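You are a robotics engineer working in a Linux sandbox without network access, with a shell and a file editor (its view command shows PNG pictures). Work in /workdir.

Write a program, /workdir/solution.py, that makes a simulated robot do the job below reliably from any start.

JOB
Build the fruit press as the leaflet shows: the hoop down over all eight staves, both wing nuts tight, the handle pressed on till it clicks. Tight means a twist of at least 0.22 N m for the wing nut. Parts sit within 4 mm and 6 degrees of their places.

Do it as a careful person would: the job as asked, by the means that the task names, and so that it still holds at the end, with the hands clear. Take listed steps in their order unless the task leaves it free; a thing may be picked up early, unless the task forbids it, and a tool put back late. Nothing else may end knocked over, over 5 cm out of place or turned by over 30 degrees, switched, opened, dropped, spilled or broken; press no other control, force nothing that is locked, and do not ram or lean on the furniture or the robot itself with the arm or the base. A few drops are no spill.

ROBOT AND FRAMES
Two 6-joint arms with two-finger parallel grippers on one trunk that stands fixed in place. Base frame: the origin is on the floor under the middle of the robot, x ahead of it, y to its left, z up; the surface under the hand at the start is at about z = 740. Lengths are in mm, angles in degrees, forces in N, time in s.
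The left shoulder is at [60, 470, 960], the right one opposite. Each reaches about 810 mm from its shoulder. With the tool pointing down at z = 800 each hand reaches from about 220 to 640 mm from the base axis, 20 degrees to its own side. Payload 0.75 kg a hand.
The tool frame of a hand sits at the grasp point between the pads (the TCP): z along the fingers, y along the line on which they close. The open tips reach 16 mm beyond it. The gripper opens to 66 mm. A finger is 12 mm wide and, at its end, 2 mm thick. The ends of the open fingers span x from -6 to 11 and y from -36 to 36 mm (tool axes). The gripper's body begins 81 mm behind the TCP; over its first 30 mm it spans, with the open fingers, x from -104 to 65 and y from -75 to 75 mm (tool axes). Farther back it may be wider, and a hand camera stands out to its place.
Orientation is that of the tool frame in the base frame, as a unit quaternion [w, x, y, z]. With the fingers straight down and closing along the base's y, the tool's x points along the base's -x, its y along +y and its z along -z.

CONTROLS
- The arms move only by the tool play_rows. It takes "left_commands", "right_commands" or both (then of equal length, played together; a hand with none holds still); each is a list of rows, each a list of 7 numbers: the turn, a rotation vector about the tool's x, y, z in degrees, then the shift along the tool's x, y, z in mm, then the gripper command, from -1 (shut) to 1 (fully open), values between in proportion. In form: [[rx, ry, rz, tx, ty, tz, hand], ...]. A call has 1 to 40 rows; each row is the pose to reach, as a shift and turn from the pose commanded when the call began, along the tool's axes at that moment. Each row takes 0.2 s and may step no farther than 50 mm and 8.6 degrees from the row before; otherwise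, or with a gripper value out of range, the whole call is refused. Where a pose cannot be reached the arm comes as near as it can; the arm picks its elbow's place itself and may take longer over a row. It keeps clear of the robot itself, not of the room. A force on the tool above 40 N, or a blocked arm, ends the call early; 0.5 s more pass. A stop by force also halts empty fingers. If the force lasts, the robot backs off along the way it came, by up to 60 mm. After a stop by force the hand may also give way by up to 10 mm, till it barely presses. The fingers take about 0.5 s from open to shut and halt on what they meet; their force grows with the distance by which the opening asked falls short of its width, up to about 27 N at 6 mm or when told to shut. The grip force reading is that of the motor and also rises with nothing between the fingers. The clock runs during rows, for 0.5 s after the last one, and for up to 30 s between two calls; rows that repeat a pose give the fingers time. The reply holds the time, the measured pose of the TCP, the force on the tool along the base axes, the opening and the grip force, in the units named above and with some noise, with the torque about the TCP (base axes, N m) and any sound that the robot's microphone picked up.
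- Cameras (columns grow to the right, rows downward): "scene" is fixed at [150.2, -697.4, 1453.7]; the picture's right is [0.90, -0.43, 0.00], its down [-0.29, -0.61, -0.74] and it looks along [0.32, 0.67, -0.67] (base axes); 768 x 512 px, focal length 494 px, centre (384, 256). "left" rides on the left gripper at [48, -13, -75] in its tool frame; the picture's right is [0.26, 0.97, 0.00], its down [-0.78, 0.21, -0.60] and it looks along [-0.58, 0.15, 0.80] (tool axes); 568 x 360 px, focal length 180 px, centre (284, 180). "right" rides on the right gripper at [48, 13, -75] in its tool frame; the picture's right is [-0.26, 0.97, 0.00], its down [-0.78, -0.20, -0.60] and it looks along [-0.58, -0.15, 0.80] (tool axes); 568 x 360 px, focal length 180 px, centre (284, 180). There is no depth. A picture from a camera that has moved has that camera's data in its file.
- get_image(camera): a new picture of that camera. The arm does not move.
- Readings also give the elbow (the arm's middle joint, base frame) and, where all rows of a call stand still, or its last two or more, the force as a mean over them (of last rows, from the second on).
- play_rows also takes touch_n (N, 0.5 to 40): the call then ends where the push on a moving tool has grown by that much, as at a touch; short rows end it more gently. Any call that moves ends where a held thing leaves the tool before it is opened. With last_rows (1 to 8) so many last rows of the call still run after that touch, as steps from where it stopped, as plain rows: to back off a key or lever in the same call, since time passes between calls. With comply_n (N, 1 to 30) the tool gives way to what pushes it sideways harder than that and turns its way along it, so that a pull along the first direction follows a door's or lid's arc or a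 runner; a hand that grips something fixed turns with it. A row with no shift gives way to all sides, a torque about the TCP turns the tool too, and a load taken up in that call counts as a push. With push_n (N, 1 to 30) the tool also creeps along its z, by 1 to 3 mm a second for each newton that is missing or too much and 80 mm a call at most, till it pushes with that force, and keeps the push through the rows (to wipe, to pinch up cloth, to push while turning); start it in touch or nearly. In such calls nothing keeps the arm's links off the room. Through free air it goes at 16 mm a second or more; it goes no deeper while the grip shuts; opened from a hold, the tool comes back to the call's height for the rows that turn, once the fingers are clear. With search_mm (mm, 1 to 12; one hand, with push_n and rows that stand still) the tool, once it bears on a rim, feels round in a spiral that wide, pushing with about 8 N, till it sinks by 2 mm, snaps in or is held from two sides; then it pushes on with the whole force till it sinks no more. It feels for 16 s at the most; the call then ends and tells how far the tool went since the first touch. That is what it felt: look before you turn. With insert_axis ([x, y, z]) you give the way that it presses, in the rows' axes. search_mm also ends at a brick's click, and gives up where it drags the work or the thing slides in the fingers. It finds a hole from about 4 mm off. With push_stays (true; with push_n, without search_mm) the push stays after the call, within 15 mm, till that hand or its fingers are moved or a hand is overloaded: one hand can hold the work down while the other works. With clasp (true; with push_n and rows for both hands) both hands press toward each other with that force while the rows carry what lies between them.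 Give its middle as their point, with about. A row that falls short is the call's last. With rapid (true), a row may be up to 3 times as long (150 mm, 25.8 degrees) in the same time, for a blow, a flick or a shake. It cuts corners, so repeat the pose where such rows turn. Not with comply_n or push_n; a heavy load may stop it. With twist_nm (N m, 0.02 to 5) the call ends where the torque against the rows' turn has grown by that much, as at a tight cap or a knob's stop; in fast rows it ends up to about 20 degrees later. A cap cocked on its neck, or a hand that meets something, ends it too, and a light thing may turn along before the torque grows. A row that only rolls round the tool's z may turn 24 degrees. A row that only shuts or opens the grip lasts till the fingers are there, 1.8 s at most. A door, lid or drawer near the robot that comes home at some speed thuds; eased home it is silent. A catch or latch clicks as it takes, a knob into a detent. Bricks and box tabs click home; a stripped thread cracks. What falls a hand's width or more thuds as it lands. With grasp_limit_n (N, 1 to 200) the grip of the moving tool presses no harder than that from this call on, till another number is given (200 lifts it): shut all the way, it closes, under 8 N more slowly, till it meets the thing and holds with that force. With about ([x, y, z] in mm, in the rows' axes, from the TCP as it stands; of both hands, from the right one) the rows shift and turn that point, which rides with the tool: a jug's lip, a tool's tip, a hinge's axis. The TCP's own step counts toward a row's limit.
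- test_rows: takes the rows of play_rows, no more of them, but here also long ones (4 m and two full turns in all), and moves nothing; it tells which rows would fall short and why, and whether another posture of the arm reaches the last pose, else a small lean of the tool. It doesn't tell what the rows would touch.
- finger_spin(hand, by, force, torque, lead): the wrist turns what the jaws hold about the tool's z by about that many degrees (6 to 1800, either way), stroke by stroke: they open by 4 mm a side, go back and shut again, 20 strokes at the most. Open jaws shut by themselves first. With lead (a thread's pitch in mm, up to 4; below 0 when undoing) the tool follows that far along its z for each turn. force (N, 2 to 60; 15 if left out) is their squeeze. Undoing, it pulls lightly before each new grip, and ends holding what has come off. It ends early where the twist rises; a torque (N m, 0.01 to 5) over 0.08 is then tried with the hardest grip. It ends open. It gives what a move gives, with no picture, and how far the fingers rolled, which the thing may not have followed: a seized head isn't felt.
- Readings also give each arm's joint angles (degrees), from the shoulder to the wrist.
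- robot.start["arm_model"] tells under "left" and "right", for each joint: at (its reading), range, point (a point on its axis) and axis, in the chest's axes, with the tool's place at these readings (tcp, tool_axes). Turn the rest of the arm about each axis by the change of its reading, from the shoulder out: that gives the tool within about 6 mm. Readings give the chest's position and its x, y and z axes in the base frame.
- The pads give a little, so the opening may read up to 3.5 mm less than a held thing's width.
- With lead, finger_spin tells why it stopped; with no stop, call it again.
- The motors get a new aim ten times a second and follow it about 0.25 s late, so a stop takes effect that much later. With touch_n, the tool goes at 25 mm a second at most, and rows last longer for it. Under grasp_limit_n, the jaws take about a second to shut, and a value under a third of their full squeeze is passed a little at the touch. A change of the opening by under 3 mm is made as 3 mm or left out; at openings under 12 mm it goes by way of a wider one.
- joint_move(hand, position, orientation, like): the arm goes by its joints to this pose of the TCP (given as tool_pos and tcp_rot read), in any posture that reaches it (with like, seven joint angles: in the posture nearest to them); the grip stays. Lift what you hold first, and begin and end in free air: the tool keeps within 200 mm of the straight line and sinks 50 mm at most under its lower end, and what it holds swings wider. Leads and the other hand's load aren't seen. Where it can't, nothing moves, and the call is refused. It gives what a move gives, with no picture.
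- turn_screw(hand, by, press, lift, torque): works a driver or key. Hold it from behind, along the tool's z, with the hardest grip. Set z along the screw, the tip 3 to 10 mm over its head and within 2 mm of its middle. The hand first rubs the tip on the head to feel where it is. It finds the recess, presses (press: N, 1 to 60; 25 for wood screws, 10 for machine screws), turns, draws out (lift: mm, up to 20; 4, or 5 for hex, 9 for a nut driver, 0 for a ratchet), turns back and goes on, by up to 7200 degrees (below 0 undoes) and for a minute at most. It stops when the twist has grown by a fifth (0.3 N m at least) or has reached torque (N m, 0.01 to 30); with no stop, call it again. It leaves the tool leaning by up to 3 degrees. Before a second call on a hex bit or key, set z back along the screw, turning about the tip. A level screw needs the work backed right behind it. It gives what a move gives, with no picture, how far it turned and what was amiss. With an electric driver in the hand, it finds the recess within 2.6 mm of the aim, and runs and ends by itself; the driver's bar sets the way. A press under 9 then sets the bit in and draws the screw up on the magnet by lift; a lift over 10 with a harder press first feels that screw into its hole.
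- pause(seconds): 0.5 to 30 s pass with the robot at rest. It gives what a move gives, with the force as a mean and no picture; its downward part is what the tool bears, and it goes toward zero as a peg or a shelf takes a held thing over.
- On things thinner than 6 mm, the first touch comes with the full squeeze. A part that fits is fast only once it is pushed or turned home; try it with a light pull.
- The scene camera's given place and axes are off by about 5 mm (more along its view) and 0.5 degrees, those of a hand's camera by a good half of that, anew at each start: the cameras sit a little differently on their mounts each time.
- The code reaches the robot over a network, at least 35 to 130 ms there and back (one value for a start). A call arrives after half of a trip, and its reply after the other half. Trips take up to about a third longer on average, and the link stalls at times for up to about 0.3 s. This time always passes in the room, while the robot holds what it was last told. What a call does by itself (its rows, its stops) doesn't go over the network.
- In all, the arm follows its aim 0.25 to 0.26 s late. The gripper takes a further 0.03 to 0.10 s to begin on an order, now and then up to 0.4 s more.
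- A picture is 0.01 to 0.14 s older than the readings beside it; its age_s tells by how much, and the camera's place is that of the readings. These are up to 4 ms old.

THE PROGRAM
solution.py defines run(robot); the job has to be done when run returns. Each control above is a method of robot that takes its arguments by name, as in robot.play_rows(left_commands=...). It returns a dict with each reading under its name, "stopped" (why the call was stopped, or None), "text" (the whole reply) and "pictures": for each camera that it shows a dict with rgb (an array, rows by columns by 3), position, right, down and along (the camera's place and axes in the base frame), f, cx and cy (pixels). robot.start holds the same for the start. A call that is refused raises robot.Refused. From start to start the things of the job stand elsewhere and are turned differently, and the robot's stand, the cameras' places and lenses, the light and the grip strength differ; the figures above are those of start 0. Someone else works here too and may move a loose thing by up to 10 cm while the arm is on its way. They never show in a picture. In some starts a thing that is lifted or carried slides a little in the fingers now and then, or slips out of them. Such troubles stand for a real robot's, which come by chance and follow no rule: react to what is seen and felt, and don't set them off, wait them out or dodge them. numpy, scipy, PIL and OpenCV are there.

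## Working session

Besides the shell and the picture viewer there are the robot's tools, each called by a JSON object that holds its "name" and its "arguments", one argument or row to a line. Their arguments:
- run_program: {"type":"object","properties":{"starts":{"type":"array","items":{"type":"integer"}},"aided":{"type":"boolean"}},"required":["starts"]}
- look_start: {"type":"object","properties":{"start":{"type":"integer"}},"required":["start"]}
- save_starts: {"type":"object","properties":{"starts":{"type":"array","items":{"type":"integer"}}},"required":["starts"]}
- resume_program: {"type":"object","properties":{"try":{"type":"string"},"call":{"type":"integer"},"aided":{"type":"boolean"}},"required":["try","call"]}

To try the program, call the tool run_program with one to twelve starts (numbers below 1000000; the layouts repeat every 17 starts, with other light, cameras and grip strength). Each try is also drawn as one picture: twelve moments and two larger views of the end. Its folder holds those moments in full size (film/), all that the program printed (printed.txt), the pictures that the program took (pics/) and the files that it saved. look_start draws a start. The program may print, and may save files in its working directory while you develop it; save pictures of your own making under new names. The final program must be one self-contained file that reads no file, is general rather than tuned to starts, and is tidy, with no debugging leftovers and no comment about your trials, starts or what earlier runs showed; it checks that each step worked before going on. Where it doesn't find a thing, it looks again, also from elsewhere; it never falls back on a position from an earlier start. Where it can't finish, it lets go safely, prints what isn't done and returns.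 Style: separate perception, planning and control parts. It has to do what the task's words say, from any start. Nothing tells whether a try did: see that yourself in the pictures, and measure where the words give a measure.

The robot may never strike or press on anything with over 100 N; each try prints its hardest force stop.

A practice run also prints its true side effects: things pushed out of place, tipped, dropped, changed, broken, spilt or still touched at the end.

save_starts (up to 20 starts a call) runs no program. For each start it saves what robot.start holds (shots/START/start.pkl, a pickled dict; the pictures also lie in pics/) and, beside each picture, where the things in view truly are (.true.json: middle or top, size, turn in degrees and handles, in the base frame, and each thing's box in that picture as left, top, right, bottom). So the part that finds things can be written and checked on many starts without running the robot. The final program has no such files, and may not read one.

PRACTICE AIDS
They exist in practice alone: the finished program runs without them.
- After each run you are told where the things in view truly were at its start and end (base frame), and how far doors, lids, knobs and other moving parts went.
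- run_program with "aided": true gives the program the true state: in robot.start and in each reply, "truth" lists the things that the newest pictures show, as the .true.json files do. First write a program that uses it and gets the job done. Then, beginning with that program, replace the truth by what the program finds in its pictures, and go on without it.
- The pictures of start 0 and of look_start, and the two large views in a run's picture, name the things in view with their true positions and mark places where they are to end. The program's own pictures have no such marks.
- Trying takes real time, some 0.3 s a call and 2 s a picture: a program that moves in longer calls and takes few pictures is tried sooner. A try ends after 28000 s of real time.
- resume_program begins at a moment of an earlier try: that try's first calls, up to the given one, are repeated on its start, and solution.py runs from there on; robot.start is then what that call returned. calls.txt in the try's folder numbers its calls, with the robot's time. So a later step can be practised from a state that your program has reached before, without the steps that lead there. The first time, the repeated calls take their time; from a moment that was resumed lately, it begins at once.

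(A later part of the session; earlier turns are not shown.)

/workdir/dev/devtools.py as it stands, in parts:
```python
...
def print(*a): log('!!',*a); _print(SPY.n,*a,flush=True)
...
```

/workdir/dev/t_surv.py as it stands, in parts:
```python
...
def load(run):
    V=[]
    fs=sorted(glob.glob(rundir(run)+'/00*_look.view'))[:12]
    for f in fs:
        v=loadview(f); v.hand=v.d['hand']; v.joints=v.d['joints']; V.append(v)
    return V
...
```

{"name": "run_program", "arguments": {
  "starts": [92,93,94,95,96,97,98,99,100,101,102,103],
  "aided": false
}}

```text
start 92: the program ran to its end; ended at 1629 s after 1137 calls; force stops 0; side effects: none; picture: runs/052_start92/film.png
truly, at the start (base frame, mm): press foot middle [494.0, -58.0, 845.0], turned -85.0 degrees; strainer disc middle [408.0, -269.0, 753.0], turned 130.0 degrees; stave middle [483.0, 240.0, 802.0], turned -89.0 degrees; stave middle [533.0, 241.0, 802.0], turned -89.0 degrees; stave middle [583.0, 242.0, 802.0], turned -89.0 degrees; stave middle [633.0, 243.0, 802.0], turned -89.0 degrees; stave middle [484.0, 170.0, 802.0], turned -89.0 degrees; stave middle [534.0, 171.0, 802.0], turned -89.0 degrees; stave middle [584.0, 172.0, 802.0], turned -89.0 degrees; stave middle [634.0, 173.0, 802.0], turned -89.0 degrees; hoop middle [419.0, -459.0, 749.0], turned 48.0 degrees; press head middle [626.0, -346.0, 800.0], turned 112.0 degrees; wing nut middle [419.0, 134.0, 749.0], turned 27.0 degrees; wing nut middle [692.0, -129.0, 749.0], turned 171.0 degrees; press handle middle [377.0, 241.0, 751.0], turned 48.0 degrees; stave rack middle [559.0, 207.0, 753.0], turned -89.0 degrees
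truly, at the end (base frame, mm): press foot middle [357.0, -5.0, 845.0], turned -79.0 degrees; strainer disc middle [370.0, -5.0, 803.0], turned -69.0 degrees; stave middle [325.0, 28.0, 840.0], turned 56.0 degrees; stave middle [339.0, -49.0, 840.0], turned -34.0 degrees; stave middle [381.0, -57.0, 840.0], turned -169.0 degrees; stave middle [401.0, 42.0, 840.0], turned 146.0 degrees; stave middle [415.0, -34.0, 840.0], turned 56.0 degrees; stave middle [316.0, -14.0, 840.0], turned -79.0 degrees; stave middle [424.0, 7.0, 840.0], turned -79.0 degrees; hoop middle [369.0, -4.0, 885.0], turned -55.0 degrees; press head middle [369.0, -2.0, 935.0], turned 101.0 degrees; wing nut middle [351.0, 95.0, 950.0], turned 65.0 degrees; wing nut middle [389.0, -101.0, 950.0], turned 69.0 degrees; press handle middle [369.0, -2.0, 993.0], turned -80.0 degrees
Trying again: the nut does not sit as it should.
The press is built.

start 93: the program ran to its end; ended at 1484 s after 1141 calls; force stops 0; side effects: none; picture: runs/052_start93/film.png
truly, at the start (base frame, mm): press foot middle [441.0, -72.0, 845.0], turned -170.0 degrees; strainer disc middle [300.0, -268.0, 753.0], turned -74.0 degrees; stave middle [449.0, 194.0, 802.0], turned -102.0 degrees; stave middle [498.0, 184.0, 802.0], turned -102.0 degrees; stave middle [547.0, 173.0, 802.0], turned -102.0 degrees; stave middle [596.0, 163.0, 802.0], turned -102.0 degrees; stave middle [435.0, 126.0, 802.0], turned -102.0 degrees; stave middle [484.0, 115.0, 802.0], turned -102.0 degrees; stave middle [532.0, 105.0, 802.0], turned -102.0 degrees; stave middle [581.0, 94.0, 802.0], turned -102.0 degrees; hoop middle [304.0, -428.0, 749.0], turned -92.0 degrees; press head middle [534.0,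 -422.0, 800.0], turned -75.0 degrees; wing nut middle [271.0, -166.0, 749.0], turned 10.0 degrees; wing nut middle [265.0, -65.0, 749.0], turned 60.0 degrees; press handle middle [334.0, 163.0, 751.0], turned -16.0 degrees; stave rack middle [515.0, 144.0, 753.0], turned -102.0 degrees
truly, at the end (base frame, mm): press foot middle [371.0, -14.0, 845.0], turned 125.0 degrees; strainer disc middle [362.0, -21.0, 803.0], turned -92.0 degrees; stave middle [306.0, -14.0, 840.0], turned 80.0 degrees; stave middle [351.0, -76.0, 840.0], turned -9.0 degrees; stave middle [316.0, -54.0, 840.0], turned -55.0 degrees; stave middle [369.0, 32.0, 840.0], turned 170.0 degrees; stave middle [415.0, -31.0, 840.0], turned -100.0 degrees; stave middle [405.0, 10.0, 840.0], turned -54.0 degrees; stave middle [329.0, 22.0, 840.0], turned -145.0 degrees; stave middle [393.0, -67.0, 840.0], turned -144.0 degrees; hoop middle [360.0, -23.0, 885.0], turned 149.0 degrees; press head middle [361.0, -22.0, 935.0], turned -55.0 degrees; wing nut middle [418.0, -104.0, 950.0], turned 66.0 degrees; wing nut middle [302.0, 59.0, 950.0], turned 113.0 degrees; press handle middle [361.0, -22.0, 993.0], turned -55.0 degrees
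Trying again: the nut lies otherwise than it seemed.
The press is built.

start 94: the program ran to its end; ended at 1389 s after 1047 calls; force stops 0; side effects: none; picture: runs/052_start94/film.png
truly, at the start (base frame, mm): press foot middle [495.0, -51.0, 845.0], turned -94.0 degrees; strainer disc middle [344.0, -240.0, 753.0], turned -87.0 degrees; stave middle [450.0, 195.0, 802.0], turned -90.0 degrees; stave middle [500.0, 195.0, 802.0], turned -90.0 degrees; stave middle [550.0, 195.0, 802.0], turned -90.0 degrees; stave middle [600.0, 195.0, 802.0], turned -90.0 degrees; stave middle [450.0, 125.0, 802.0], turned -90.0 degrees; stave middle [500.0, 125.0, 802.0], turned -90.0 degrees; stave middle [550.0, 125.0, 802.0], turned -90.0 degrees; stave middle [600.0, 125.0, 802.0], turned -90.0 degrees; hoop middle [389.0, -432.0, 749.0], turned -134.0 degrees; press head middle [628.0, -310.0, 800.0], turned -25.0 degrees; wing nut middle [310.0, 56.0, 749.0], turned 160.0 degrees; wing nut middle [344.0, -135.0, 749.0], turned 90.0 degrees; press handle middle [570.0, 267.0, 751.0], turned 104.0 degrees; stave rack middle [525.0, 160.0, 753.0], turned -90.0 degrees
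truly, at the end (base frame, mm): press foot middle [356.0, -29.0, 845.0], turned -88.0 degrees; strainer disc middle [371.0, -28.0, 803.0], turned -127.0 degrees; stave middle [330.0, 9.0, 840.0], turned 47.0 degrees; stave middle [407.0, 11.0, 840.0], turned 136.0 degrees; stave middle [410.0, -66.0, 840.0], turned -133.0 degrees; stave middle [314.0, -31.0, 840.0], turned -89.0 degrees; stave middle [332.0, -69.0, 840.0], turned -43.0 degrees; stave middle [368.0, 26.0, 840.0], turned -178.0 degrees; stave middle [424.0, -27.0, 840.0], turned -88.0 degrees; stave middle [371.0, -83.0, 840.0], turned -178.0 degrees; hoop middle [368.0, -29.0, 885.0], turned 160.0 degrees; press head middle [370.0, -28.0, 935.0], turned -88.0 degrees; wing nut middle [372.0, -129.0, 950.0], turned -151.0 degrees; press handle middle [370.0, -28.0, 993.0], turned 89.0 degrees
Trying again: the nut lies otherwise than it seemed.
Trying again: the nut lies otherwise than it seemed.
The press is built.

start 95: the program ran to its end; ended at 1467 s after 1101 calls; force stops 0; side effects: none; picture: runs/052_start95/film.png
truly, at the start (base frame, mm): press foot middle [486.0, -39.0, 845.0], turned -87.0 degrees; strainer disc middle [293.0, -161.0, 753.0], turned 17.0 degrees; stave middle [446.0, 212.0, 802.0], turned -67.0 degrees; stave middle [492.0, 231.0, 802.0], turned -67.0 degrees; stave middle [538.0, 251.0, 802.0], turned -67.0 degrees; stave middle [584.0, 271.0, 802.0], turned -67.0 degrees; stave middle [474.0, 147.0, 802.0], turned -67.0 degrees; stave middle [520.0, 167.0, 802.0], turned -67.0 degrees; stave middle [566.0, 187.0, 802.0], turned -67.0 degrees; stave middle [612.0, 206.0, 802.0], turned -67.0 degrees; hoop middle [340.0, -330.0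, 749.0], turned 92.0 degrees; press head middle [602.0, -334.0, 800.0], turned -118.0 degrees; wing nut middle [273.0, -30.0, 749.0], turned 48.0 degrees; wing nut middle [402.0, 375.0, 749.0], turned 133.0 degrees; press handle middle [304.0, 302.0, 751.0], turned -100.0 degrees; stave rack middle [529.0, 209.0, 753.0], turned -67.0 degrees
truly, at the end (base frame, mm): press foot middle [339.0, -9.0, 845.0], turned -81.0 degrees; strainer disc middle [354.0, -8.0, 803.0], turned 51.0 degrees; stave middle [308.0, 25.0, 840.0], turned 54.0 degrees; stave middle [385.0, 37.0, 840.0], turned -36.0 degrees; stave middle [397.0, -40.0, 840.0], turned 54.0 degrees; stave middle [298.0, -16.0, 840.0], turned -80.0 degrees; stave middle [320.0, -51.0, 840.0], turned -36.0 degrees; stave middle [361.0, -62.0, 840.0], turned -171.0 degrees; stave middle [406.0, 2.0, 840.0], turned -81.0 degrees; hoop middle [354.0, -6.0, 885.0], turned -57.0 degrees; press head middle [352.0, -7.0, 935.0], turned -81.0 degrees; wing nut middle [368.0, -106.0, 950.0], turned -133.0 degrees; wing nut middle [336.0, 92.0, 950.0], turned 145.0 degrees; press handle middle [352.0, -7.0, 993.0], turned 100.0 degrees
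Trying again: the hoop does not sit as it should.
The press is built.

start 96: the program ran to its end; ended at 1773 s after 1304 calls; force stops 0; side effects: none; picture: runs/052_start96/film.png
truly, at the start (base frame, mm): press foot middle [544.0, -20.0, 845.0], turned 37.0 degrees; strainer disc middle [302.0, -157.0, 753.0], turned -63.0 degrees; stave middle [404.0, 245.0, 802.0], turned -88.0 degrees; stave middle [454.0, 247.0, 802.0], turned -88.0 degrees; stave middle [504.0, 249.0, 802.0], turned -88.0 degrees; stave middle [554.0, 252.0, 802.0], turned -88.0 degrees; stave middle [407.0, 175.0, 802.0], turned -88.0 degrees; stave middle [457.0, 177.0, 802.0], turned -88.0 degrees; stave middle [507.0, 180.0, 802.0], turned -88.0 degrees; stave middle [557.0, 182.0, 802.0], turned -88.0 degrees; hoop middle [354.0, -373.0, 749.0], turned -129.0 degrees; press head middle [538.0, -387.0, 800.0], turned 87.0 degrees; wing nut middle [321.0, 47.0, 749.0], turned -112.0 degrees; wing nut middle [298.0, 280.0, 749.0], turned -67.0 degrees; press handle middle [550.0, 337.0, 751.0], turned 116.0 degrees; stave rack middle [481.0, 213.0, 753.0], turned -88.0 degrees
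truly, at the end (base frame, mm): press foot middle [339.0, -15.0, 845.0], turned -51.0 degrees; strainer disc middle [349.0, -8.0, 803.0], turned 18.0 degrees; stave middle [355.0, 48.0, 840.0], turned -6.0 degrees; stave middle [403.0, -12.0, 840.0], turned 84.0 degrees; stave middle [307.0, -41.0, 840.0], turned -51.0 degrees; stave middle [295.0, -1.0, 840.0], turned 84.0 degrees; stave middle [344.0, -61.0, 840.0], turned -5.0 degrees; stave middle [392.0, 27.0, 840.0], turned 129.0 degrees; hoop middle [346.0, -6.0, 885.0], turned 45.0 degrees; press head middle [349.0, -5.0, 935.0], turned 129.0 degrees; wing nut middle [413.0, -84.0, 950.0], turned 78.0 degrees; wing nut middle [286.0, 71.0, 950.0], turned 56.0 degrees; press handle middle [349.0, -5.0, 993.0], turned -49.0 degrees
Trying again: stopped in row 1 (left hand): the held thing left the tool; the commanded pose is now the measured one.
Trying again: the nut lies otherwise than it seemed.
Trying again: the foot is not where it was.
Trying again: the head does not sit as it should.
The press is built.

start 97: the program ran to its end; ended at 1523 s after 1140 calls; force stops 0; side effects: none; picture: runs/052_start97/film.png
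truly, at the start (base frame, mm): press foot middle [581.0, -75.0, 845.0], turned 102.0 degrees; strainer disc middle [394.0, -127.0, 753.0], turned 3.0 degrees; stave middle [454.0, 187.0, 802.0], turned -93.0 degrees; stave middle [504.0, 185.0, 802.0], turned -93.0 degrees; stave middle [554.0, 182.0, 802.0], turned -93.0 degrees; stave middle [604.0, 180.0, 802.0], turned -93.0 degrees; stave middle [451.0, 117.0, 802.0], turned -93.0 degrees; stave middle [501.0, 115.0, 802.0], turned -93.0 degrees; stave middle [551.0, 112.0, 802.0], turned -93.0 degrees; stave middle [601.0, 110.0, 802.0], turned -93.0 degrees; hoop middle [384.0, -444.0, 749.0], turned -100.0 degrees; press head middle [621.0, -409.0, 800.0], turned 83.0 degrees; wing nut middle [361.0, 129.0, 749.0], turned -153.0 degrees; wing nut middle [388.0, -29.0, 749.0], turned -20.0 degrees; press handle middle [547.0, 318.0, 751.0], turned 158.0 degrees; stave rack middle [528.0, 148.0, 753.0], turned -93.0 degrees
truly, at the end (base frame, mm): press foot middle [380.0, -30.0, 845.0], turned 88.0 degrees; strainer disc middle [367.0, -29.0, 803.0], turned 84.0 degrees; stave middle [328.0, 11.0, 840.0], turned -137.0 degrees; stave middle [311.0, -27.0, 840.0], turned -92.0 degrees; stave middle [406.0, 8.0, 840.0], turned -47.0 degrees; stave middle [326.0, -67.0, 840.0], turned -47.0 degrees; stave middle [421.0, -31.0, 840.0], turned -92.0 degrees; stave middle [364.0, -84.0, 840.0], turned 178.0 degrees; hoop middle [366.0, -29.0, 885.0], turned -174.0 degrees; press head middle [365.0, -29.0, 935.0], turned 89.0 degrees; wing nut middle [369.0, 71.0, 950.0], turned -82.0 degrees; wing nut middle [363.0, -129.0, 950.0], turned 15.0 degrees; press handle middle [365.0, -29.0, 993.0], turned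 89.0 degrees
The press is built.

start 98: the program ran to its end; ended at 1596 s after 1146 calls; force stops 0; side effects: none; picture: runs/052_start98/film.png
truly, at the start (base frame, mm): press foot middle [565.0, -31.0, 845.0], turned -90.0 degrees; strainer disc middle [388.0, -223.0, 753.0], turned -101.0 degrees; stave middle [436.0, 231.0, 802.0], turned -98.0 degrees; stave middle [486.0, 224.0, 802.0], turned -98.0 degrees; stave middle [536.0, 217.0, 802.0], turned -98.0 degrees; stave middle [585.0, 210.0, 802.0], turned -98.0 degrees; stave middle [427.0, 162.0, 802.0], turned -98.0 degrees; stave middle [476.0, 155.0, 802.0], turned -98.0 degrees; stave middle [526.0, 148.0, 802.0], turned -98.0 degrees; stave middle [575.0, 141.0, 802.0], turned -98.0 degrees; hoop middle [402.0, -378.0, 749.0], turned 178.0 degrees; press head middle [647.0, -346.0, 800.0], turned -81.0 degrees; wing nut middle [302.0, -81.0, 749.0], turned -2.0 degrees; wing nut middle [315.0, 42.0, 749.0], turned 147.0 degrees; press handle middle [743.0, 227.0, 751.0], turned -88.0 degrees; stave rack middle [506.0, 186.0, 753.0], turned -98.0 degrees
truly, at the end (base frame, mm): press foot middle [349.0, -2.0, 845.0], turned -85.0 degrees; strainer disc middle [362.0, 1.0, 803.0], turned -7.0 degrees; stave middle [321.0, 34.0, 840.0], turned 49.0 degrees; stave middle [328.0, -43.0, 840.0], turned 140.0 degrees; stave middle [308.0, -6.0, 840.0], turned -86.0 degrees; stave middle [399.0, 41.0, 840.0], turned 139.0 degrees; stave middle [405.0, -36.0, 840.0], turned -130.0 degrees; stave middle [417.0, 3.0, 840.0], turned -86.0 degrees; stave middle [367.0, -56.0, 840.0], turned -175.0 degrees; hoop middle [363.0, 0.0, 885.0], turned 69.0 degrees; press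 head middle [364.0, 0.0, 935.0], turned -85.0 degrees; wing nut middle [371.0, -101.0, 950.0], turned -17.0 degrees; wing nut middle [355.0, 98.0, 950.0], turned -88.0 degrees; press handle middle [364.0, 0.0, 993.0], turned -85.0 degrees
Trying again: the fingers do not get round the nut.
The press is built.

start 99: the program ran to its end; ended at 1572 s after 1174 calls; force stops 0; side effects: none; picture: runs/052_start99/film.png
truly, at the start (base frame, mm): press foot middle [521.0, -65.0, 845.0], turned 69.0 degrees; strainer disc middle [313.0, -75.0, 753.0], turned 17.0 degrees; stave middle [376.0, 246.0, 802.0], turned -89.0 degrees; stave middle [426.0, 246.0, 802.0], turned -89.0 degrees; stave middle [476.0, 247.0, 802.0], turned -89.0 degrees; stave middle [526.0, 248.0, 802.0], turned -89.0 degrees; stave middle [377.0, 176.0, 802.0], turned -89.0 degrees; stave middle [427.0, 176.0, 802.0], turned -89.0 degrees; stave middle [477.0, 177.0, 802.0], turned -89.0 degrees; stave middle [527.0, 178.0, 802.0], turned -89.0 degrees; hoop middle [316.0, -398.0, 749.0], turned -83.0 degrees; press head middle [599.0, -374.0, 800.0], turned 54.0 degrees; wing nut middle [296.0, 96.0, 749.0], turned 24.0 degrees; wing nut middle [291.0, -198.0, 749.0], turned -36.0 degrees; press handle middle [630.0, 187.0, 751.0], turned -24.0 degrees; stave rack middle [451.0, 212.0, 753.0], turned -89.0 degrees
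truly, at the end (base frame, mm): press foot middle [378.0, -15.0, 845.0], turned 87.0 degrees; strainer disc middle [362.0, -15.0, 803.0], turned 76.0 degrees; stave middle [328.0, 27.0, 840.0], turned -138.0 degrees; stave middle [405.0, 23.0, 840.0], turned 132.0 degrees; stave middle [367.0, 41.0, 840.0], turned -3.0 degrees; stave middle [419.0, -17.0, 840.0], turned -93.0 degrees; stave middle [324.0, -51.0, 840.0], turned -48.0 degrees; stave middle [401.0, -54.0, 840.0], turned 42.0 degrees; stave middle [310.0, -11.0, 840.0], turned 87.0 degrees; stave middle [362.0, -69.0, 840.0], turned 177.0 degrees; hoop middle [364.0, -13.0, 885.0], turned 91.0 degrees; press head middle [365.0, -14.0, 935.0], turned 87.0 degrees; wing nut middle [369.0, 86.0, 950.0], turned 16.0 degrees; wing nut middle [359.0, -114.0, 950.0], turned 35.0 degrees; press handle middle [365.0, -14.0, 993.0], turned 87.0 degrees
Trying again: the nut lies otherwise than it seemed.
The press is built.

start 100: the program ran to its end; ended at 1570 s after 1187 calls; force stops 0; side effects: none; picture: runs/052_start100/film.png
truly, at the start (base frame, mm): press foot middle [586.0, -103.0, 845.0], turned -113.0 degrees; strainer disc middle [376.0, -228.0, 753.0], turned -89.0 degrees; stave middle [361.0, 199.0, 802.0], turned -84.0 degrees; stave middle [411.0, 204.0, 802.0], turned -84.0 degrees; stave middle [460.0, 210.0, 802.0], turned -84.0 degrees; stave middle [510.0, 215.0, 802.0], turned -84.0 degrees; stave middle [368.0, 130.0, 802.0], turned -84.0 degrees; stave middle [418.0, 135.0, 802.0], turned -84.0 degrees; stave middle [468.0, 140.0, 802.0], turned -84.0 degrees; stave middle [517.0, 145.0, 802.0], turned -84.0 degrees; hoop middle [339.0, -408.0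, 749.0], turned -119.0 degrees; press head middle [559.0, -432.0, 800.0], turned -127.0 degrees; wing nut middle [326.0, -132.0, 749.0], turned -123.0 degrees; wing nut middle [384.0, 18.0, 749.0], turned -8.0 degrees; press handle middle [386.0, 359.0, 751.0], turned 107.0 degrees; stave rack middle [439.0, 172.0, 753.0], turned -84.0 degrees
truly, at the end (base frame, mm): press foot middle [359.0, -47.0, 845.0], turned -77.0 degrees; strainer disc middle [374.0, -43.0, 803.0], turned 51.0 degrees; stave middle [326.0, -16.0, 840.0], turned -122.0 degrees; stave middle [402.0, 2.0, 840.0], turned -32.0 degrees; stave middle [420.0, -73.0, 840.0], turned 58.0 degrees; stave middle [319.0, -57.0, 840.0], turned -77.0 degrees; stave middle [344.0, -91.0, 840.0], turned -32.0 degrees; stave middle [360.0, 10.0, 840.0], turned 13.0 degrees; stave middle [426.0, -32.0, 840.0], turned -77.0 degrees; stave middle [385.0, -98.0, 840.0], turned -167.0 degrees; hoop middle [372.0, -44.0, 885.0], turned 21.0 degrees; press head middle [374.0, -45.0, 935.0], turned -77.0 degrees; wing nut middle [395.0, -142.0, 950.0], turned 71.0 degrees; wing nut middle [350.0, 53.0, 950.0], turned 64.0 degrees; press handle middle [374.0, -45.0, 993.0], turned -78.0 degrees
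The press is built.

start 101: the program ran to its end; ended at 1457 s after 1150 calls; force stops 1, the hardest at 40 N; side effects: none; picture: runs/052_start101/film.png
truly, at the start (base frame, mm): press foot middle [510.0, -19.0, 845.0], turned -84.0 degrees; strainer disc middle [316.0, -222.0, 753.0], turned 69.0 degrees; stave middle [484.0, 289.0, 802.0], turned -96.0 degrees; stave middle [534.0, 285.0, 802.0], turned -96.0 degrees; stave middle [584.0, 280.0, 802.0], turned -96.0 degrees; stave middle [633.0, 275.0, 802.0], turned -96.0 degrees; stave middle [477.0, 220.0, 802.0], turned -96.0 degrees; stave middle [527.0, 215.0, 802.0], turned -96.0 degrees; stave middle [577.0, 210.0, 802.0], turned -96.0 degrees; stave middle [627.0, 205.0, 802.0], turned -96.0 degrees; hoop middle [375.0, -469.0, 749.0], turned 91.0 degrees; press head middle [568.0, -271.0, 800.0], turned 144.0 degrees; wing nut middle [318.0, -64.0, 749.0], turned -77.0 degrees; wing nut middle [368.0, 79.0, 749.0], turned 92.0 degrees; press handle middle [368.0, 354.0, 751.0], turned 141.0 degrees; stave rack middle [555.0, 247.0, 753.0], turned -96.0 degrees
truly, at the end (base frame, mm): press foot middle [343.0, 1.0, 845.0], turned -66.0 degrees; strainer disc middle [357.0, 7.0, 803.0], turned -138.0 degrees; stave middle [304.0, 27.0, 840.0], turned -111.0 degrees; stave middle [335.0, -44.0, 840.0], turned 158.0 degrees; stave middle [406.0, -13.0, 840.0], turned -111.0 degrees; stave middle [406.0, 28.0, 840.0], turned -67.0 degrees; stave middle [375.0, 58.0, 840.0], turned -21.0 degrees; stave middle [333.0, 56.0, 840.0], turned 24.0 degrees; stave middle [305.0, -16.0, 840.0], turned -67.0 degrees; stave middle [377.0, -43.0, 840.0], turned -156.0 degrees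; hoop middle [356.0, 5.0, 885.0], turned -43.0 degrees; press head middle [356.0, 7.0, 935.0], turned 114.0 degrees; wing nut middle [395.0, -85.0, 950.0], turned 122.0 degrees; wing nut middle [315.0, 98.0, 950.0], turned -80.0 degrees; press handle middle [356.0, 7.0, 993.0], turned -67.0 degrees
Trying again: stopped in row 2 (left hand): the held thing left the tool; the commanded pose is now the measured one.
Trying again: stopped in row 7 (left hand): the held thing left the tool; the commanded pose is now the measured one.
The press is built.

start 102: the program ran to its end; ended at 1559 s after 1126 calls; force stops 0; side effects: none; picture: runs/052_start102/film.png
truly, at the start (base frame, mm): press foot middle [540.0, -41.0, 845.0], turned 98.0 degrees; strainer disc middle [303.0, -124.0, 753.0], turned -71.0 degrees; stave middle [486.0, 291.0, 802.0], turned -103.0 degrees; stave middle [535.0, 279.0, 802.0], turned -103.0 degrees; stave middle [583.0, 268.0, 802.0], turned -103.0 degrees; stave middle [632.0, 256.0, 802.0], turned -103.0 degrees; stave middle [470.0, 223.0, 802.0], turned -103.0 degrees; stave middle [518.0, 211.0, 802.0], turned -103.0 degrees; stave middle [567.0, 200.0, 802.0], turned -103.0 degrees; stave middle [615.0, 188.0, 802.0], turned -103.0 degrees; hoop middle [345.0, -319.0, 749.0], turned 178.0 degrees; press head middle [570.0, -291.0, 800.0], turned 32.0 degrees; wing nut middle [324.0, -25.0, 749.0], turned 119.0 degrees; wing nut middle [561.0, 119.0, 749.0], turned -157.0 degrees; press handle middle [329.0, 181.0, 751.0], turned 97.0 degrees; stave rack middle [551.0, 240.0, 753.0], turned -103.0 degrees
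truly, at the end (base frame, mm): press foot middle [364.0, -11.0, 845.0], turned 93.0 degrees; strainer disc middle [352.0, -12.0, 803.0], turned 134.0 degrees; stave middle [314.0, -52.0, 840.0], turned 138.0 degrees; stave middle [405.0, -8.0, 840.0], turned -87.0 degrees; stave middle [387.0, 29.0, 840.0], turned -42.0 degrees; stave middle [296.0, -15.0, 840.0], turned -87.0 degrees; stave middle [353.0, -66.0, 840.0], turned -177.0 degrees; hoop middle [352.0, -11.0, 885.0], turned -5.0 degrees; press head middle [351.0, -12.0, 935.0], turned 93.0 degrees; wing nut middle [356.0, -111.0, 950.0], turned -32.0 degrees; wing nut middle [345.0, 88.0, 950.0], turned -117.0 degrees; press handle middle [351.0, -12.0, 993.0], turned -87.0 degrees
Trying again: the fingers did not get the nut.
Trying again: the nut lies otherwise than it seemed.
The press is built.

start 103: the program ran to its end; ended at 1909 s after 1320 calls; force stops 0; side effects: none; picture: runs/052_start103/film.png
truly, at the start (base frame, mm): press foot middle [441.0, -8.0, 845.0], turned -79.0 degrees; strainer disc middle [626.0, -44.0, 753.0], turned -170.0 degrees; stave middle [401.0, 281.0, 802.0], turned -95.0 degrees; stave middle [451.0, 277.0, 802.0], turned -95.0 degrees; stave middle [501.0, 273.0, 802.0], turned -95.0 degrees; stave middle [551.0, 269.0, 802.0], turned -95.0 degrees; stave middle [395.0, 211.0, 802.0], turned -95.0 degrees; stave middle [445.0, 207.0, 802.0], turned -95.0 degrees; stave middle [495.0, 203.0, 802.0], turned -95.0 degrees; stave middle [545.0, 199.0, 802.0], turned -95.0 degrees; hoop middle [331.0, -312.0, 749.0], turned -159.0 degrees; press head middle [497.0, -313.0, 800.0], turned -92.0 degrees; wing nut middle [287.0,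 -131.0, 749.0], turned 90.0 degrees; wing nut middle [387.0, -182.0, 749.0], turned 74.0 degrees; press handle middle [509.0, 406.0, 751.0], turned 7.0 degrees; stave rack middle [473.0, 240.0, 753.0], turned -95.0 degrees
truly, at the end (base frame, mm): press foot middle [338.0, 3.0, 845.0], turned -72.0 degrees; strainer disc middle [352.0, 7.0, 803.0], turned 151.0 degrees; stave middle [302.0, 32.0, 840.0], turned 63.0 degrees; stave middle [325.0, -42.0, 840.0], turned 153.0 degrees; stave middle [403.0, 24.0, 840.0], turned -72.0 degrees; stave middle [376.0, 56.0, 840.0], turned 153.0 degrees; stave middle [400.0, -18.0, 840.0], turned 63.0 degrees; stave middle [298.0, -10.0, 840.0], turned -72.0 degrees; stave middle [368.0, -45.0, 840.0], turned -162.0 degrees; hoop middle [351.0, 7.0, 885.0], turned 78.0 degrees; press head middle [351.0, 8.0, 935.0], turned -72.0 degrees; wing nut middle [320.0, 102.0, 950.0], turned 56.0 degrees; wing nut middle [381.0, -88.0, 950.0], turned 177.0 degrees; press handle middle [351.0, 8.0, 993.0], turned 108.0 degrees
Trying again: the nut is not where it was.
Trying again: the fingers do not get round the nut.
Trying again: the fingers do not get round the nut.
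Trying again: the fingers do not get round the nut.
Trying again: the fingers do not get round the nut.
Trying again: the fingers do not get round the nut.
Trying again: the nut lies otherwise than it seemed.
The press is built.
```

```bash
cd /workdir; cat src/*.py | cmp - solution.py && echo "solution = src (no devtools)"; ls runs | grep 052; ls runs/052_start102 runs/052_start102/film; ls runs/052_start102/pics | wc -l; tail -n 3 runs/052_start102/calls.txt | cut -c1-300; cat runs/052_start102/printed.txt
```

```text
solution = src (no devtools)
052_start100
052_start101
052_start102
052_start103
052_start92
052_start93
052_start94
052_start95
052_start96
052_start97
052_start98
052_start99
runs/052_start102:
calls.txt
film
film.png
pics
printed.txt
solution.py

runs/052_start102/film:
00_0s.png
01_67s.png
02_130s.png
03_191s.png
04_270s.png
05_377s.png
06_534s.png
07_739s.png
08_1013s.png
09_1186s.png
10_1387s.png
11_1559s.png
478
1124 1554.0 s play_rows
1125 1555.6 s play_rows
1126 1559.2 s play_rows
Trying again: the fingers did not get the nut.
Trying again: the nut lies otherwise than it seemed.
The press is built.
```

View /workdir/runs/052_start102/film.png

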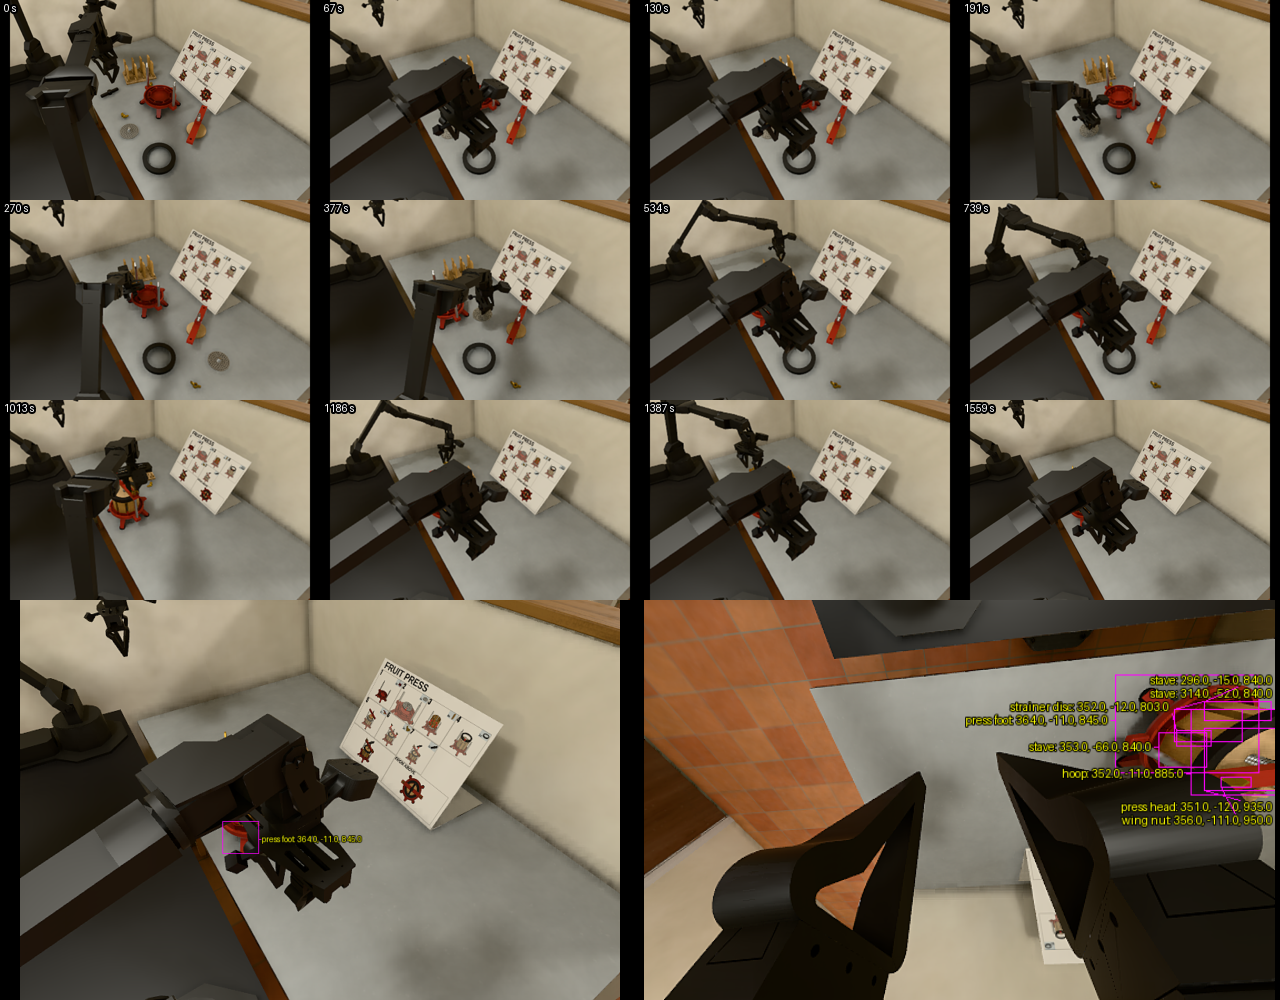

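```bash
cd /workdir; ls runs/052_start102/pics | tail -n 8; ls runs/052_start102/pics | head -n 6; cat runs/052_start102/pics/$(ls runs/052_start102/pics | grep json | tail -n 1) | head -c 900; echo; awk '{print $4}' runs/052_start102/calls.txt | sort | uniq -c; head -n 5 runs/052_start102/calls.txt; cat dev/t_tq.py
```

```text
977_left.json
977_left.png
983_left.json
983_left.png
988_left.json
988_left.png
992_left.json
992_left.png
000_left.json
000_left.png
000_right.json
000_right.png
000_scene.json
000_scene.png
{"position": [301.5, 52.4, 1065.9], "right": [-0.586, 0.8081, -0.0591], "down": [0.6205, 0.4945, 0.6087], "along": [0.521, 0.32, -0.7913], "f": 180.1, "cx": 284.0, "cy": 180.0, "age_s": 0.051}
    236 get_image
      5 joint_move
    885 play_rows
1 1.5 s joint_move
2 3.3 s joint_move
3 4.5 s play_rows
4 4.5 s get_image
5 6.1 s play_rows
import sys,glob,re,numpy as np
for d in sorted(glob.glob(f'/workdir/runs/{sys.argv[1]}_start*')):
    out=[];fr=[];peak=0;n=0
    for l in open(d+'/log.txt'):
        m=re.match(r'\d+ +roll (\S+) (\S+) T (\S+)',l)
        if 'grip 23' in l: n+=1
        if m and n:
            if abs(float(m[1])-150)<.01: fr.append(float(m[3]))
            peak=max(peak,float(m[3]))
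        if n and 'checkpoint' in l: out.append((round(float(np.median(fr)),2),peak)); fr=[];peak=0;n=0
    print(d[-7:],out,'crack' in open(d+'/log.txt').read(),end=' | ')
```

```bash
cd /workdir; grep -n "def screw" -A95 solution.py; grep -n "def press" -A40 solution.py
```

```text
2177:    def screw(self, arm, nut):
2178-        """Runs a nut down onto the head's bar and tightens it."""
2179-        head, frictions, nut.doubt = nut.seat, [], 2.5
2180-        for _ in range(20):
2181-            self.straddle(arm, nut)
2182-            if self.stroke(arm, frictions):
2183-                break
2184-        else:
2185-            arm.grip(66)
2186-            nut.put(nut.place, head, STUD_TOP - BAR_TOP)
2187-            nut.spins = True
2188-            raise Trouble("the nut has not taken the thread")
2189-        arm.grip(66)
2190-        arm.withdraw()
2191-        view, nut.doubt = arm.look(), 2.0
2192-        shown, fit = self.observe(view, head, arm, shifts=2.5), track_spun(view, nut)
2193-        nut.place = fit.place
2194-        high = shown and fit.shows(0.5) and apply(inv(head.place), nut.place[:3, 3])[2] > BAR_TOP + 4
2195-        if high and len(frictions) < 9:
2196-            raise Trouble("the nut is stuck above the bar")
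2197-        nut.fast = True
2198-
2199-    def press(self, handle):
2200-        """Presses the handle home with a fingertip on either side of its hub, harder and harder till it clicks."""
2201-        hand, local = pressing_stance(handle)
2202-        arm, aside = self.arms[hand], 0.0
2203-
2204-        def tool_at(height):
2205-            return handle.place @ shift(aside, 0, height) @ local
2206-
2207-        arm.opening = 40.0
2208-        self.travel(arm, tool_at(25))
2209-        for aside in (0, -2, 2, -4, 4):
2210-            self.observe(arm.look(), handle.seat, arm, shifts=2.5)
2211-            arm.settle(tool_at(12))
2212-            self.observe(arm.look(), handle.seat, arm)
2213-            arm.settle(tool_at(4))
2214-            arm.probe(tool_at(4), tool_at(-4))
2215-            touch = arm.tool
2216-            with contextlib.suppress(Stopped):
2217-                for force in range(3, 37, 3):
2218-                    sunk = (touch - arm.tool)[2, 3]
2219-                    if self.clicked or sunk > 8:
2220-                        break
2221-                    arm.haul(shift(z=-sunk) @ touch, -force * UP)
2222-            arm.withdraw()
2223-            if self.clicked:
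2224-                return
2225-        raise Trouble("the handle has not clicked")
2226-
2227-    @property
2228-    def clicked(self):
2229-        return any("snap" in arm.heard for arm in self.arms.values())
2230-
2231-
2232-# =============================================================================
2233-# The job's steps
2234-# =============================================================================
2235-
2236-
2237-class Job:
2238-    """The steps of the leaflet, after those that bring the work within reach."""
2239-
2240-    def __init__(self, robot):
2241-        self.hands, self.vain_pulls = Hands(robot), []
2242-        self.steps = [(self.find_parts, "finding the parts"), (self.lay_out_nuts, "laying out the nuts"),
2243-                      (self.draw_foot, "drawing the foot near"), (self.fit_disc, "the strainer disc"),
2244-                      (self.fit_staves, "the staves"), (self.fit_hoop, "the hoop"), (self.fit_head, "the head"),
2245-                      (self.fit_nuts, "the wing nuts"), (self.fit_handle, "the handle")]
2246-
2247-    def one(self, name):
2248-        return self.hands.all(name)[0]
2249-
2250-    def run(self):
2251-        try:
2252-            while self.steps:
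2253-                self.persist(self.steps[0][0])
2254-                self.steps.pop(0)
2255-            print("The press is built.")
2256-        except Exception as reason:
2257-            print(f"Stopped, because {reason}. Not done: {', '.join(name for _, name in self.steps)}.")
2258-        for arm in self.hands.arms.values():
2259-            try:
2260-                if arm.load:
2261-                    self.hands.let_go(arm)
2262-                self.hands.park(arm)
2263-            except Trouble as trouble:
2264-                print(f"The {arm.hand} hand stays where it is: {trouble}.")
2265-
2266-    def persist(self, step):
2267-        for _ in range(4):
2268-            try:
2269-                return step()
2270-            except Trouble as trouble:
2271-                print(f"Trying again: {trouble}.")
2272-                self.hands.recover()
1390:def pressing_stance(handle):
1391-    """The hand, and its pose on the handle, that sets the open fingertips on the middle line of the bar."""
1392-    ways = []
1393-    for grasp, same in itertools.product(pinch("bar", (0, 0, 16), 0, 0, 0, range(-30, 31, 2)), turns(2)):
1394-        tips = apply(same @ grasp.tool, FINGERS[1].vertices * (1, 0, 1))
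1395-        local = shift(*(0, 0, 16) - tips[tips[:, 2].argmin()]) @ same @ grasp.tool
1396-        tools = [shift(z=height) @ handle.place @ local for height in (0, 25)]
1397-        ways += [(abs(grasp.lean) / 4 + posture_cost(hand, tools), hand, local) for hand in HANDS]
1398-    return min(ways, key=lambda way: way[0])[1:]
1399-
1400-
1401-FOOTPRINT = np.array([(0, 0, 86), (100, 0, 20), (-100, 0, 20), (0, 102, 14), (0, -102, 14),
1402-                      *[(x, y, 16) for x in (-70, 70) for y in (-70, 70)]], float)
1403-GRID_CORNER, GRID_SIZE, GRID_STEP = np.array([100.0, -700.0]), (200, 350), 4.0
1404-
1405-
1406-def cells_of(points):
1407-    cells = np.round((points[..., :2] - GRID_CORNER) / GRID_STEP).astype(int)
1408-    return np.clip(cells[..., 0], 0, GRID_SIZE[0] - 1), np.clip(cells[..., 1], 0, GRID_SIZE[1] - 1)
1409-
1410-
1411-def distance_map(points):
1412-    """How far each spot of the table is from the nearest of the points, seen from above."""
1413-    free = np.ones(GRID_SIZE, np.uint8)
1414-    free[cells_of(points)] = 0
1415-    return cv2.distanceTransform(free, cv2.DIST_L2, 5) * GRID_STEP
1416-
1417-
1418-def planar(place):
1419-    return np.array([place[0, 3], place[1, 3], heading(place[:2, 0])])
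1420-
1421-
1422-def spots_on_foot(states, local):
1423-    """Where points of the foot lie for each of its states (x, y, yaw)."""
1424-    spots = (states[..., :1] + 1j * states[..., 1:2]
1425-             + np.exp(1j * np.radians(states[..., 2:])) * (local[:, 0] + 1j * local[:, 1]))
1426-    return np.stack([spots.real, spots.imag], -1)
1427-
1428-
1429-def foot_room(states, distances):
1430-    return (distances[cells_of(spots_on_foot(states, FOOTPRINT))] - FOOTPRINT[:, 2]).min(-1)
--
2199:    def press(self, handle):
2200-        """Presses the handle home with a fingertip on either side of its hub, harder and harder till it clicks."""
2201-        hand, local = pressing_stance(handle)
2202-        arm, aside = self.arms[hand], 0.0
2203-
2204-        def tool_at(height):
2205-            return handle.place @ shift(aside, 0, height) @ local
2206-
2207-        arm.opening = 40.0
2208-        self.travel(arm, tool_at(25))
2209-        for aside in (0, -2, 2, -4, 4):
2210-            self.observe(arm.look(), handle.seat, arm, shifts=2.5)
2211-            arm.settle(tool_at(12))
2212-            self.observe(arm.look(), handle.seat, arm)
2213-            arm.settle(tool_at(4))
2214-            arm.probe(tool_at(4), tool_at(-4))
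2215-            touch = arm.tool
2216-            with contextlib.suppress(Stopped):
2217-                for force in range(3, 37, 3):
2218-                    sunk = (touch - arm.tool)[2, 3]
2219-                    if self.clicked or sunk > 8:
2220-                        break
2221-                    arm.haul(shift(z=-sunk) @ touch, -force * UP)
2222-            arm.withdraw()
2223-            if self.clicked:
2224-                return
2225-        raise Trouble("the handle has not clicked")
2226-
2227-    @property
2228-    def clicked(self):
2229-        return any("snap" in arm.heard for arm in self.arms.values())
2230-
2231-
2232-# =============================================================================
2233-# The job's steps
2234-# =============================================================================
2235-
2236-
2237-class Job:
2238-    """The steps of the leaflet, after those that bring the work within reach."""
2239-
```

```bash
cd /workdir/dev; cat > ringview.py <<'EOF'
"""ringview.py RUN start:x:y ... : per start, the hand pictures that look into the basket late in the try."""
import sys,glob,json,os,numpy as np,cv2
run=sys.argv[1]; tiles=[]
for word in sys.argv[2:]:
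    s,x,y=word.split(':'); x,y=float(x),float(y); d=f'/workdir/runs/{run}_start{s}/pics'
    ring=np.array([(x+62*np.cos(a),y+62*np.sin(a),895) for a in np.radians(np.arange(0,360,30))])
    shots=[]
    for j in glob.glob(d+'/*t.json'):
        c=json.load(open(j)); n=int(os.path.basename(j).split('_')[0])
        R=np.array([c['right'],c['down'],c['along']]); q=(ring-c['position'])@R.T
        if q[:,2].min()<20: continue
        uv=q[:,:2]/q[:,2:]*c['f']+(c['cx'],c['cy'])
        if uv.min()>0 and uv[:,0].max()<568 and uv[:,1].max()<290 and c['position'][2]>930: shots.append((n,j,uv))
    shots.sort(key=lambda t:t[0])
    print(s,[(n,os.path.basename(j).split('_')[1][0]) for n,j,_ in shots if n>400])
EOF
python3 ringview.py 052 92:369:-4 96:348:-6 97:366:-29 102:351:-12
```

```text
92 [(440, 'l'), (478, 'r'), (480, 'r'), (491, 'r'), (512, 'r'), (515, 'l'), (517, 'l'), (529, 'l'), (533, 'l'), (535, 'l'), (548, 'l'), (644, 'r'), (646, 'r'), (657, 'r'), (662, 'r'), (811, 'r'), (813, 'r'), (815, 'r'), (820, 'r'), (825, 'r'), (829, 'r'), (840, 'r'), (851, 'r'), (862, 'r'), (871, 'r'), (879, 'r'), (890, 'r'), (899, 'r'), (907, 'r'), (918, 'r'), (928, 'r'), (936, 'r'), (944, 'r'), (964, 'r'), (984, 'l'), (986, 'l'), (989, 'l'), (997, 'l'), (1002, 'l'), (1004, 'l'), (1006, 'l'), (1008, 'l'), (1015, 'l'), (1020, 'l'), (1140, 'l'), (1159, 'l'), (1162, 'l'), (1172, 'l'), (1177, 'l')]
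96 [(510, 'l'), (514, 'l'), (527, 'l'), (583, 'l'), (585, 'l'), (599, 'l'), (601, 'l'), (621, 'l'), (642, 'l'), (664, 'l'), (744, 'l'), (746, 'l'), (748, 'l'), (756, 'l'), (761, 'l'), (786, 'r'), (790, 'r'), (800, 'r'), (805, 'r'), (856, 'r'), (858, 'r'), (861, 'r'), (906, 'r'), (992, 'r'), (994, 'r'), (997, 'r'), (1002, 'r'), (1007, 'r'), (1011, 'r'), (1022, 'r'), (1032, 'r'), (1041, 'r'), (1052, 'r'), (1063, 'r'), (1071, 'r'), (1080, 'r'), (1089, 'r'), (1098, 'r'), (1107, 'r'), (1115, 'r'), (1125, 'r'), (1158, 'l'), (1160, 'l'), (1163, 'l'), (1170, 'l'), (1175, 'l'), (1179, 'l'), (1188, 'l'), (1197, 'l'), (1209, 'l'), (1218, 'l'), (1229, 'l'), (1238, 'l'), (1246, 'l'), (1255, 'l'), (1264, 'l'), (1272, 'l'), (1280, 'l'), (1290, 'l'), (1327, 'l'), (1329, 'l'), (1340, 'l'), (1345, 'l')]
97 [(418, 'l'), (420, 'l'), (428, 'l'), (433, 'l'), (473, 'l'), (490, 'l'), (494, 'l'), (496, 'l'), (510, 'l'), (554, 'l'), (568, 'l'), (572, 'l'), (577, 'l'), (590, 'l'), (593, 'l'), (606, 'l'), (608, 'l'), (766, 'r'), (768, 'r'), (771, 'r'), (778, 'r'), (783, 'r'), (785, 'r'), (787, 'r'), (790, 'r'), (798, 'r'), (804, 'r'), (806, 'r'), (808, 'r'), (810, 'r'), (817, 'r'), (822, 'r'), (824, 'r'), (826, 'r'), (828, 'r'), (833, 'r'), (838, 'r'), (840, 'r'), (842, 'r'), (846, 'r'), (854, 'r'), (860, 'r'), (864, 'r'), (874, 'r'), (883, 'r'), (891, 'r'), (903, 'r'), (912, 'r'), (921, 'r'), (930, 'r'), (940, 'r'), (948, 'r'), (956, 'r'), (965, 'r'), (1141, 'l'), (1162, 'l'), (1165, 'l'), (1174, 'l'), (1179, 'l'), (1184, 'r'), (1187, 'r')]
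102 [(414, 'l'), (417, 'l'), (425, 'l'), (430, 'l'), (509, 'l'), (512, 'r'), (514, 'r'), (526, 'r'), (574, 'l'), (595, 'l'), (673, 'l'), (692, 'r'), (694, 'r'), (697, 'r'), (709, 'r'), (714, 'r'), (774, 'r'), (776, 'r'), (781, 'r'), (786, 'r'), (791, 'r'), (795, 'r'), (806, 'r'), (815, 'r'), (825, 'r'), (834, 'r'), (843, 'r'), (852, 'r'), (860, 'r'), (870, 'r'), (880, 'r'), (889, 'r'), (897, 'r'), (1109, 'l'), (1128, 'l'), (1131, 'l'), (1138, 'l'), (1143, 'l'), (1147, 'l'), (1150, 'l'), (1159, 'l'), (1164, 'l'), (1168, 'r'), (1170, 'r')]
```

```bash
cd /workdir/dev; cat > mont.py <<'EOF'
import sys,glob,numpy as np,cv2
run,cols=sys.argv[1],int(sys.argv[2]); tiles=[]
for w in sys.argv[3:]:
    s,n=w.split(':'); f=glob.glob(f'/workdir/runs/{run}_start{s}/pics/{int(n):03d}_*.png')[0]
    im=cv2.imread(f); cv2.putText(im,w,(4,16),0,.55,(0,255,255),2); tiles.append(cv2.resize(im,(568,360)))
tiles+=[np.zeros_like(tiles[0])]*(-len(tiles)%cols)
cv2.imwrite('/workdir/v/a.png',np.vstack([np.hstack(tiles[i:i+cols]) for i in range(0,len(tiles),cols)]))
EOF
python3 mont.py 052 3 92:644 92:662 92:1177 96:786 96:805 96:1345 97:608 97:766 97:1179 102:692 102:714 102:1164
```

```text
(no output)
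```

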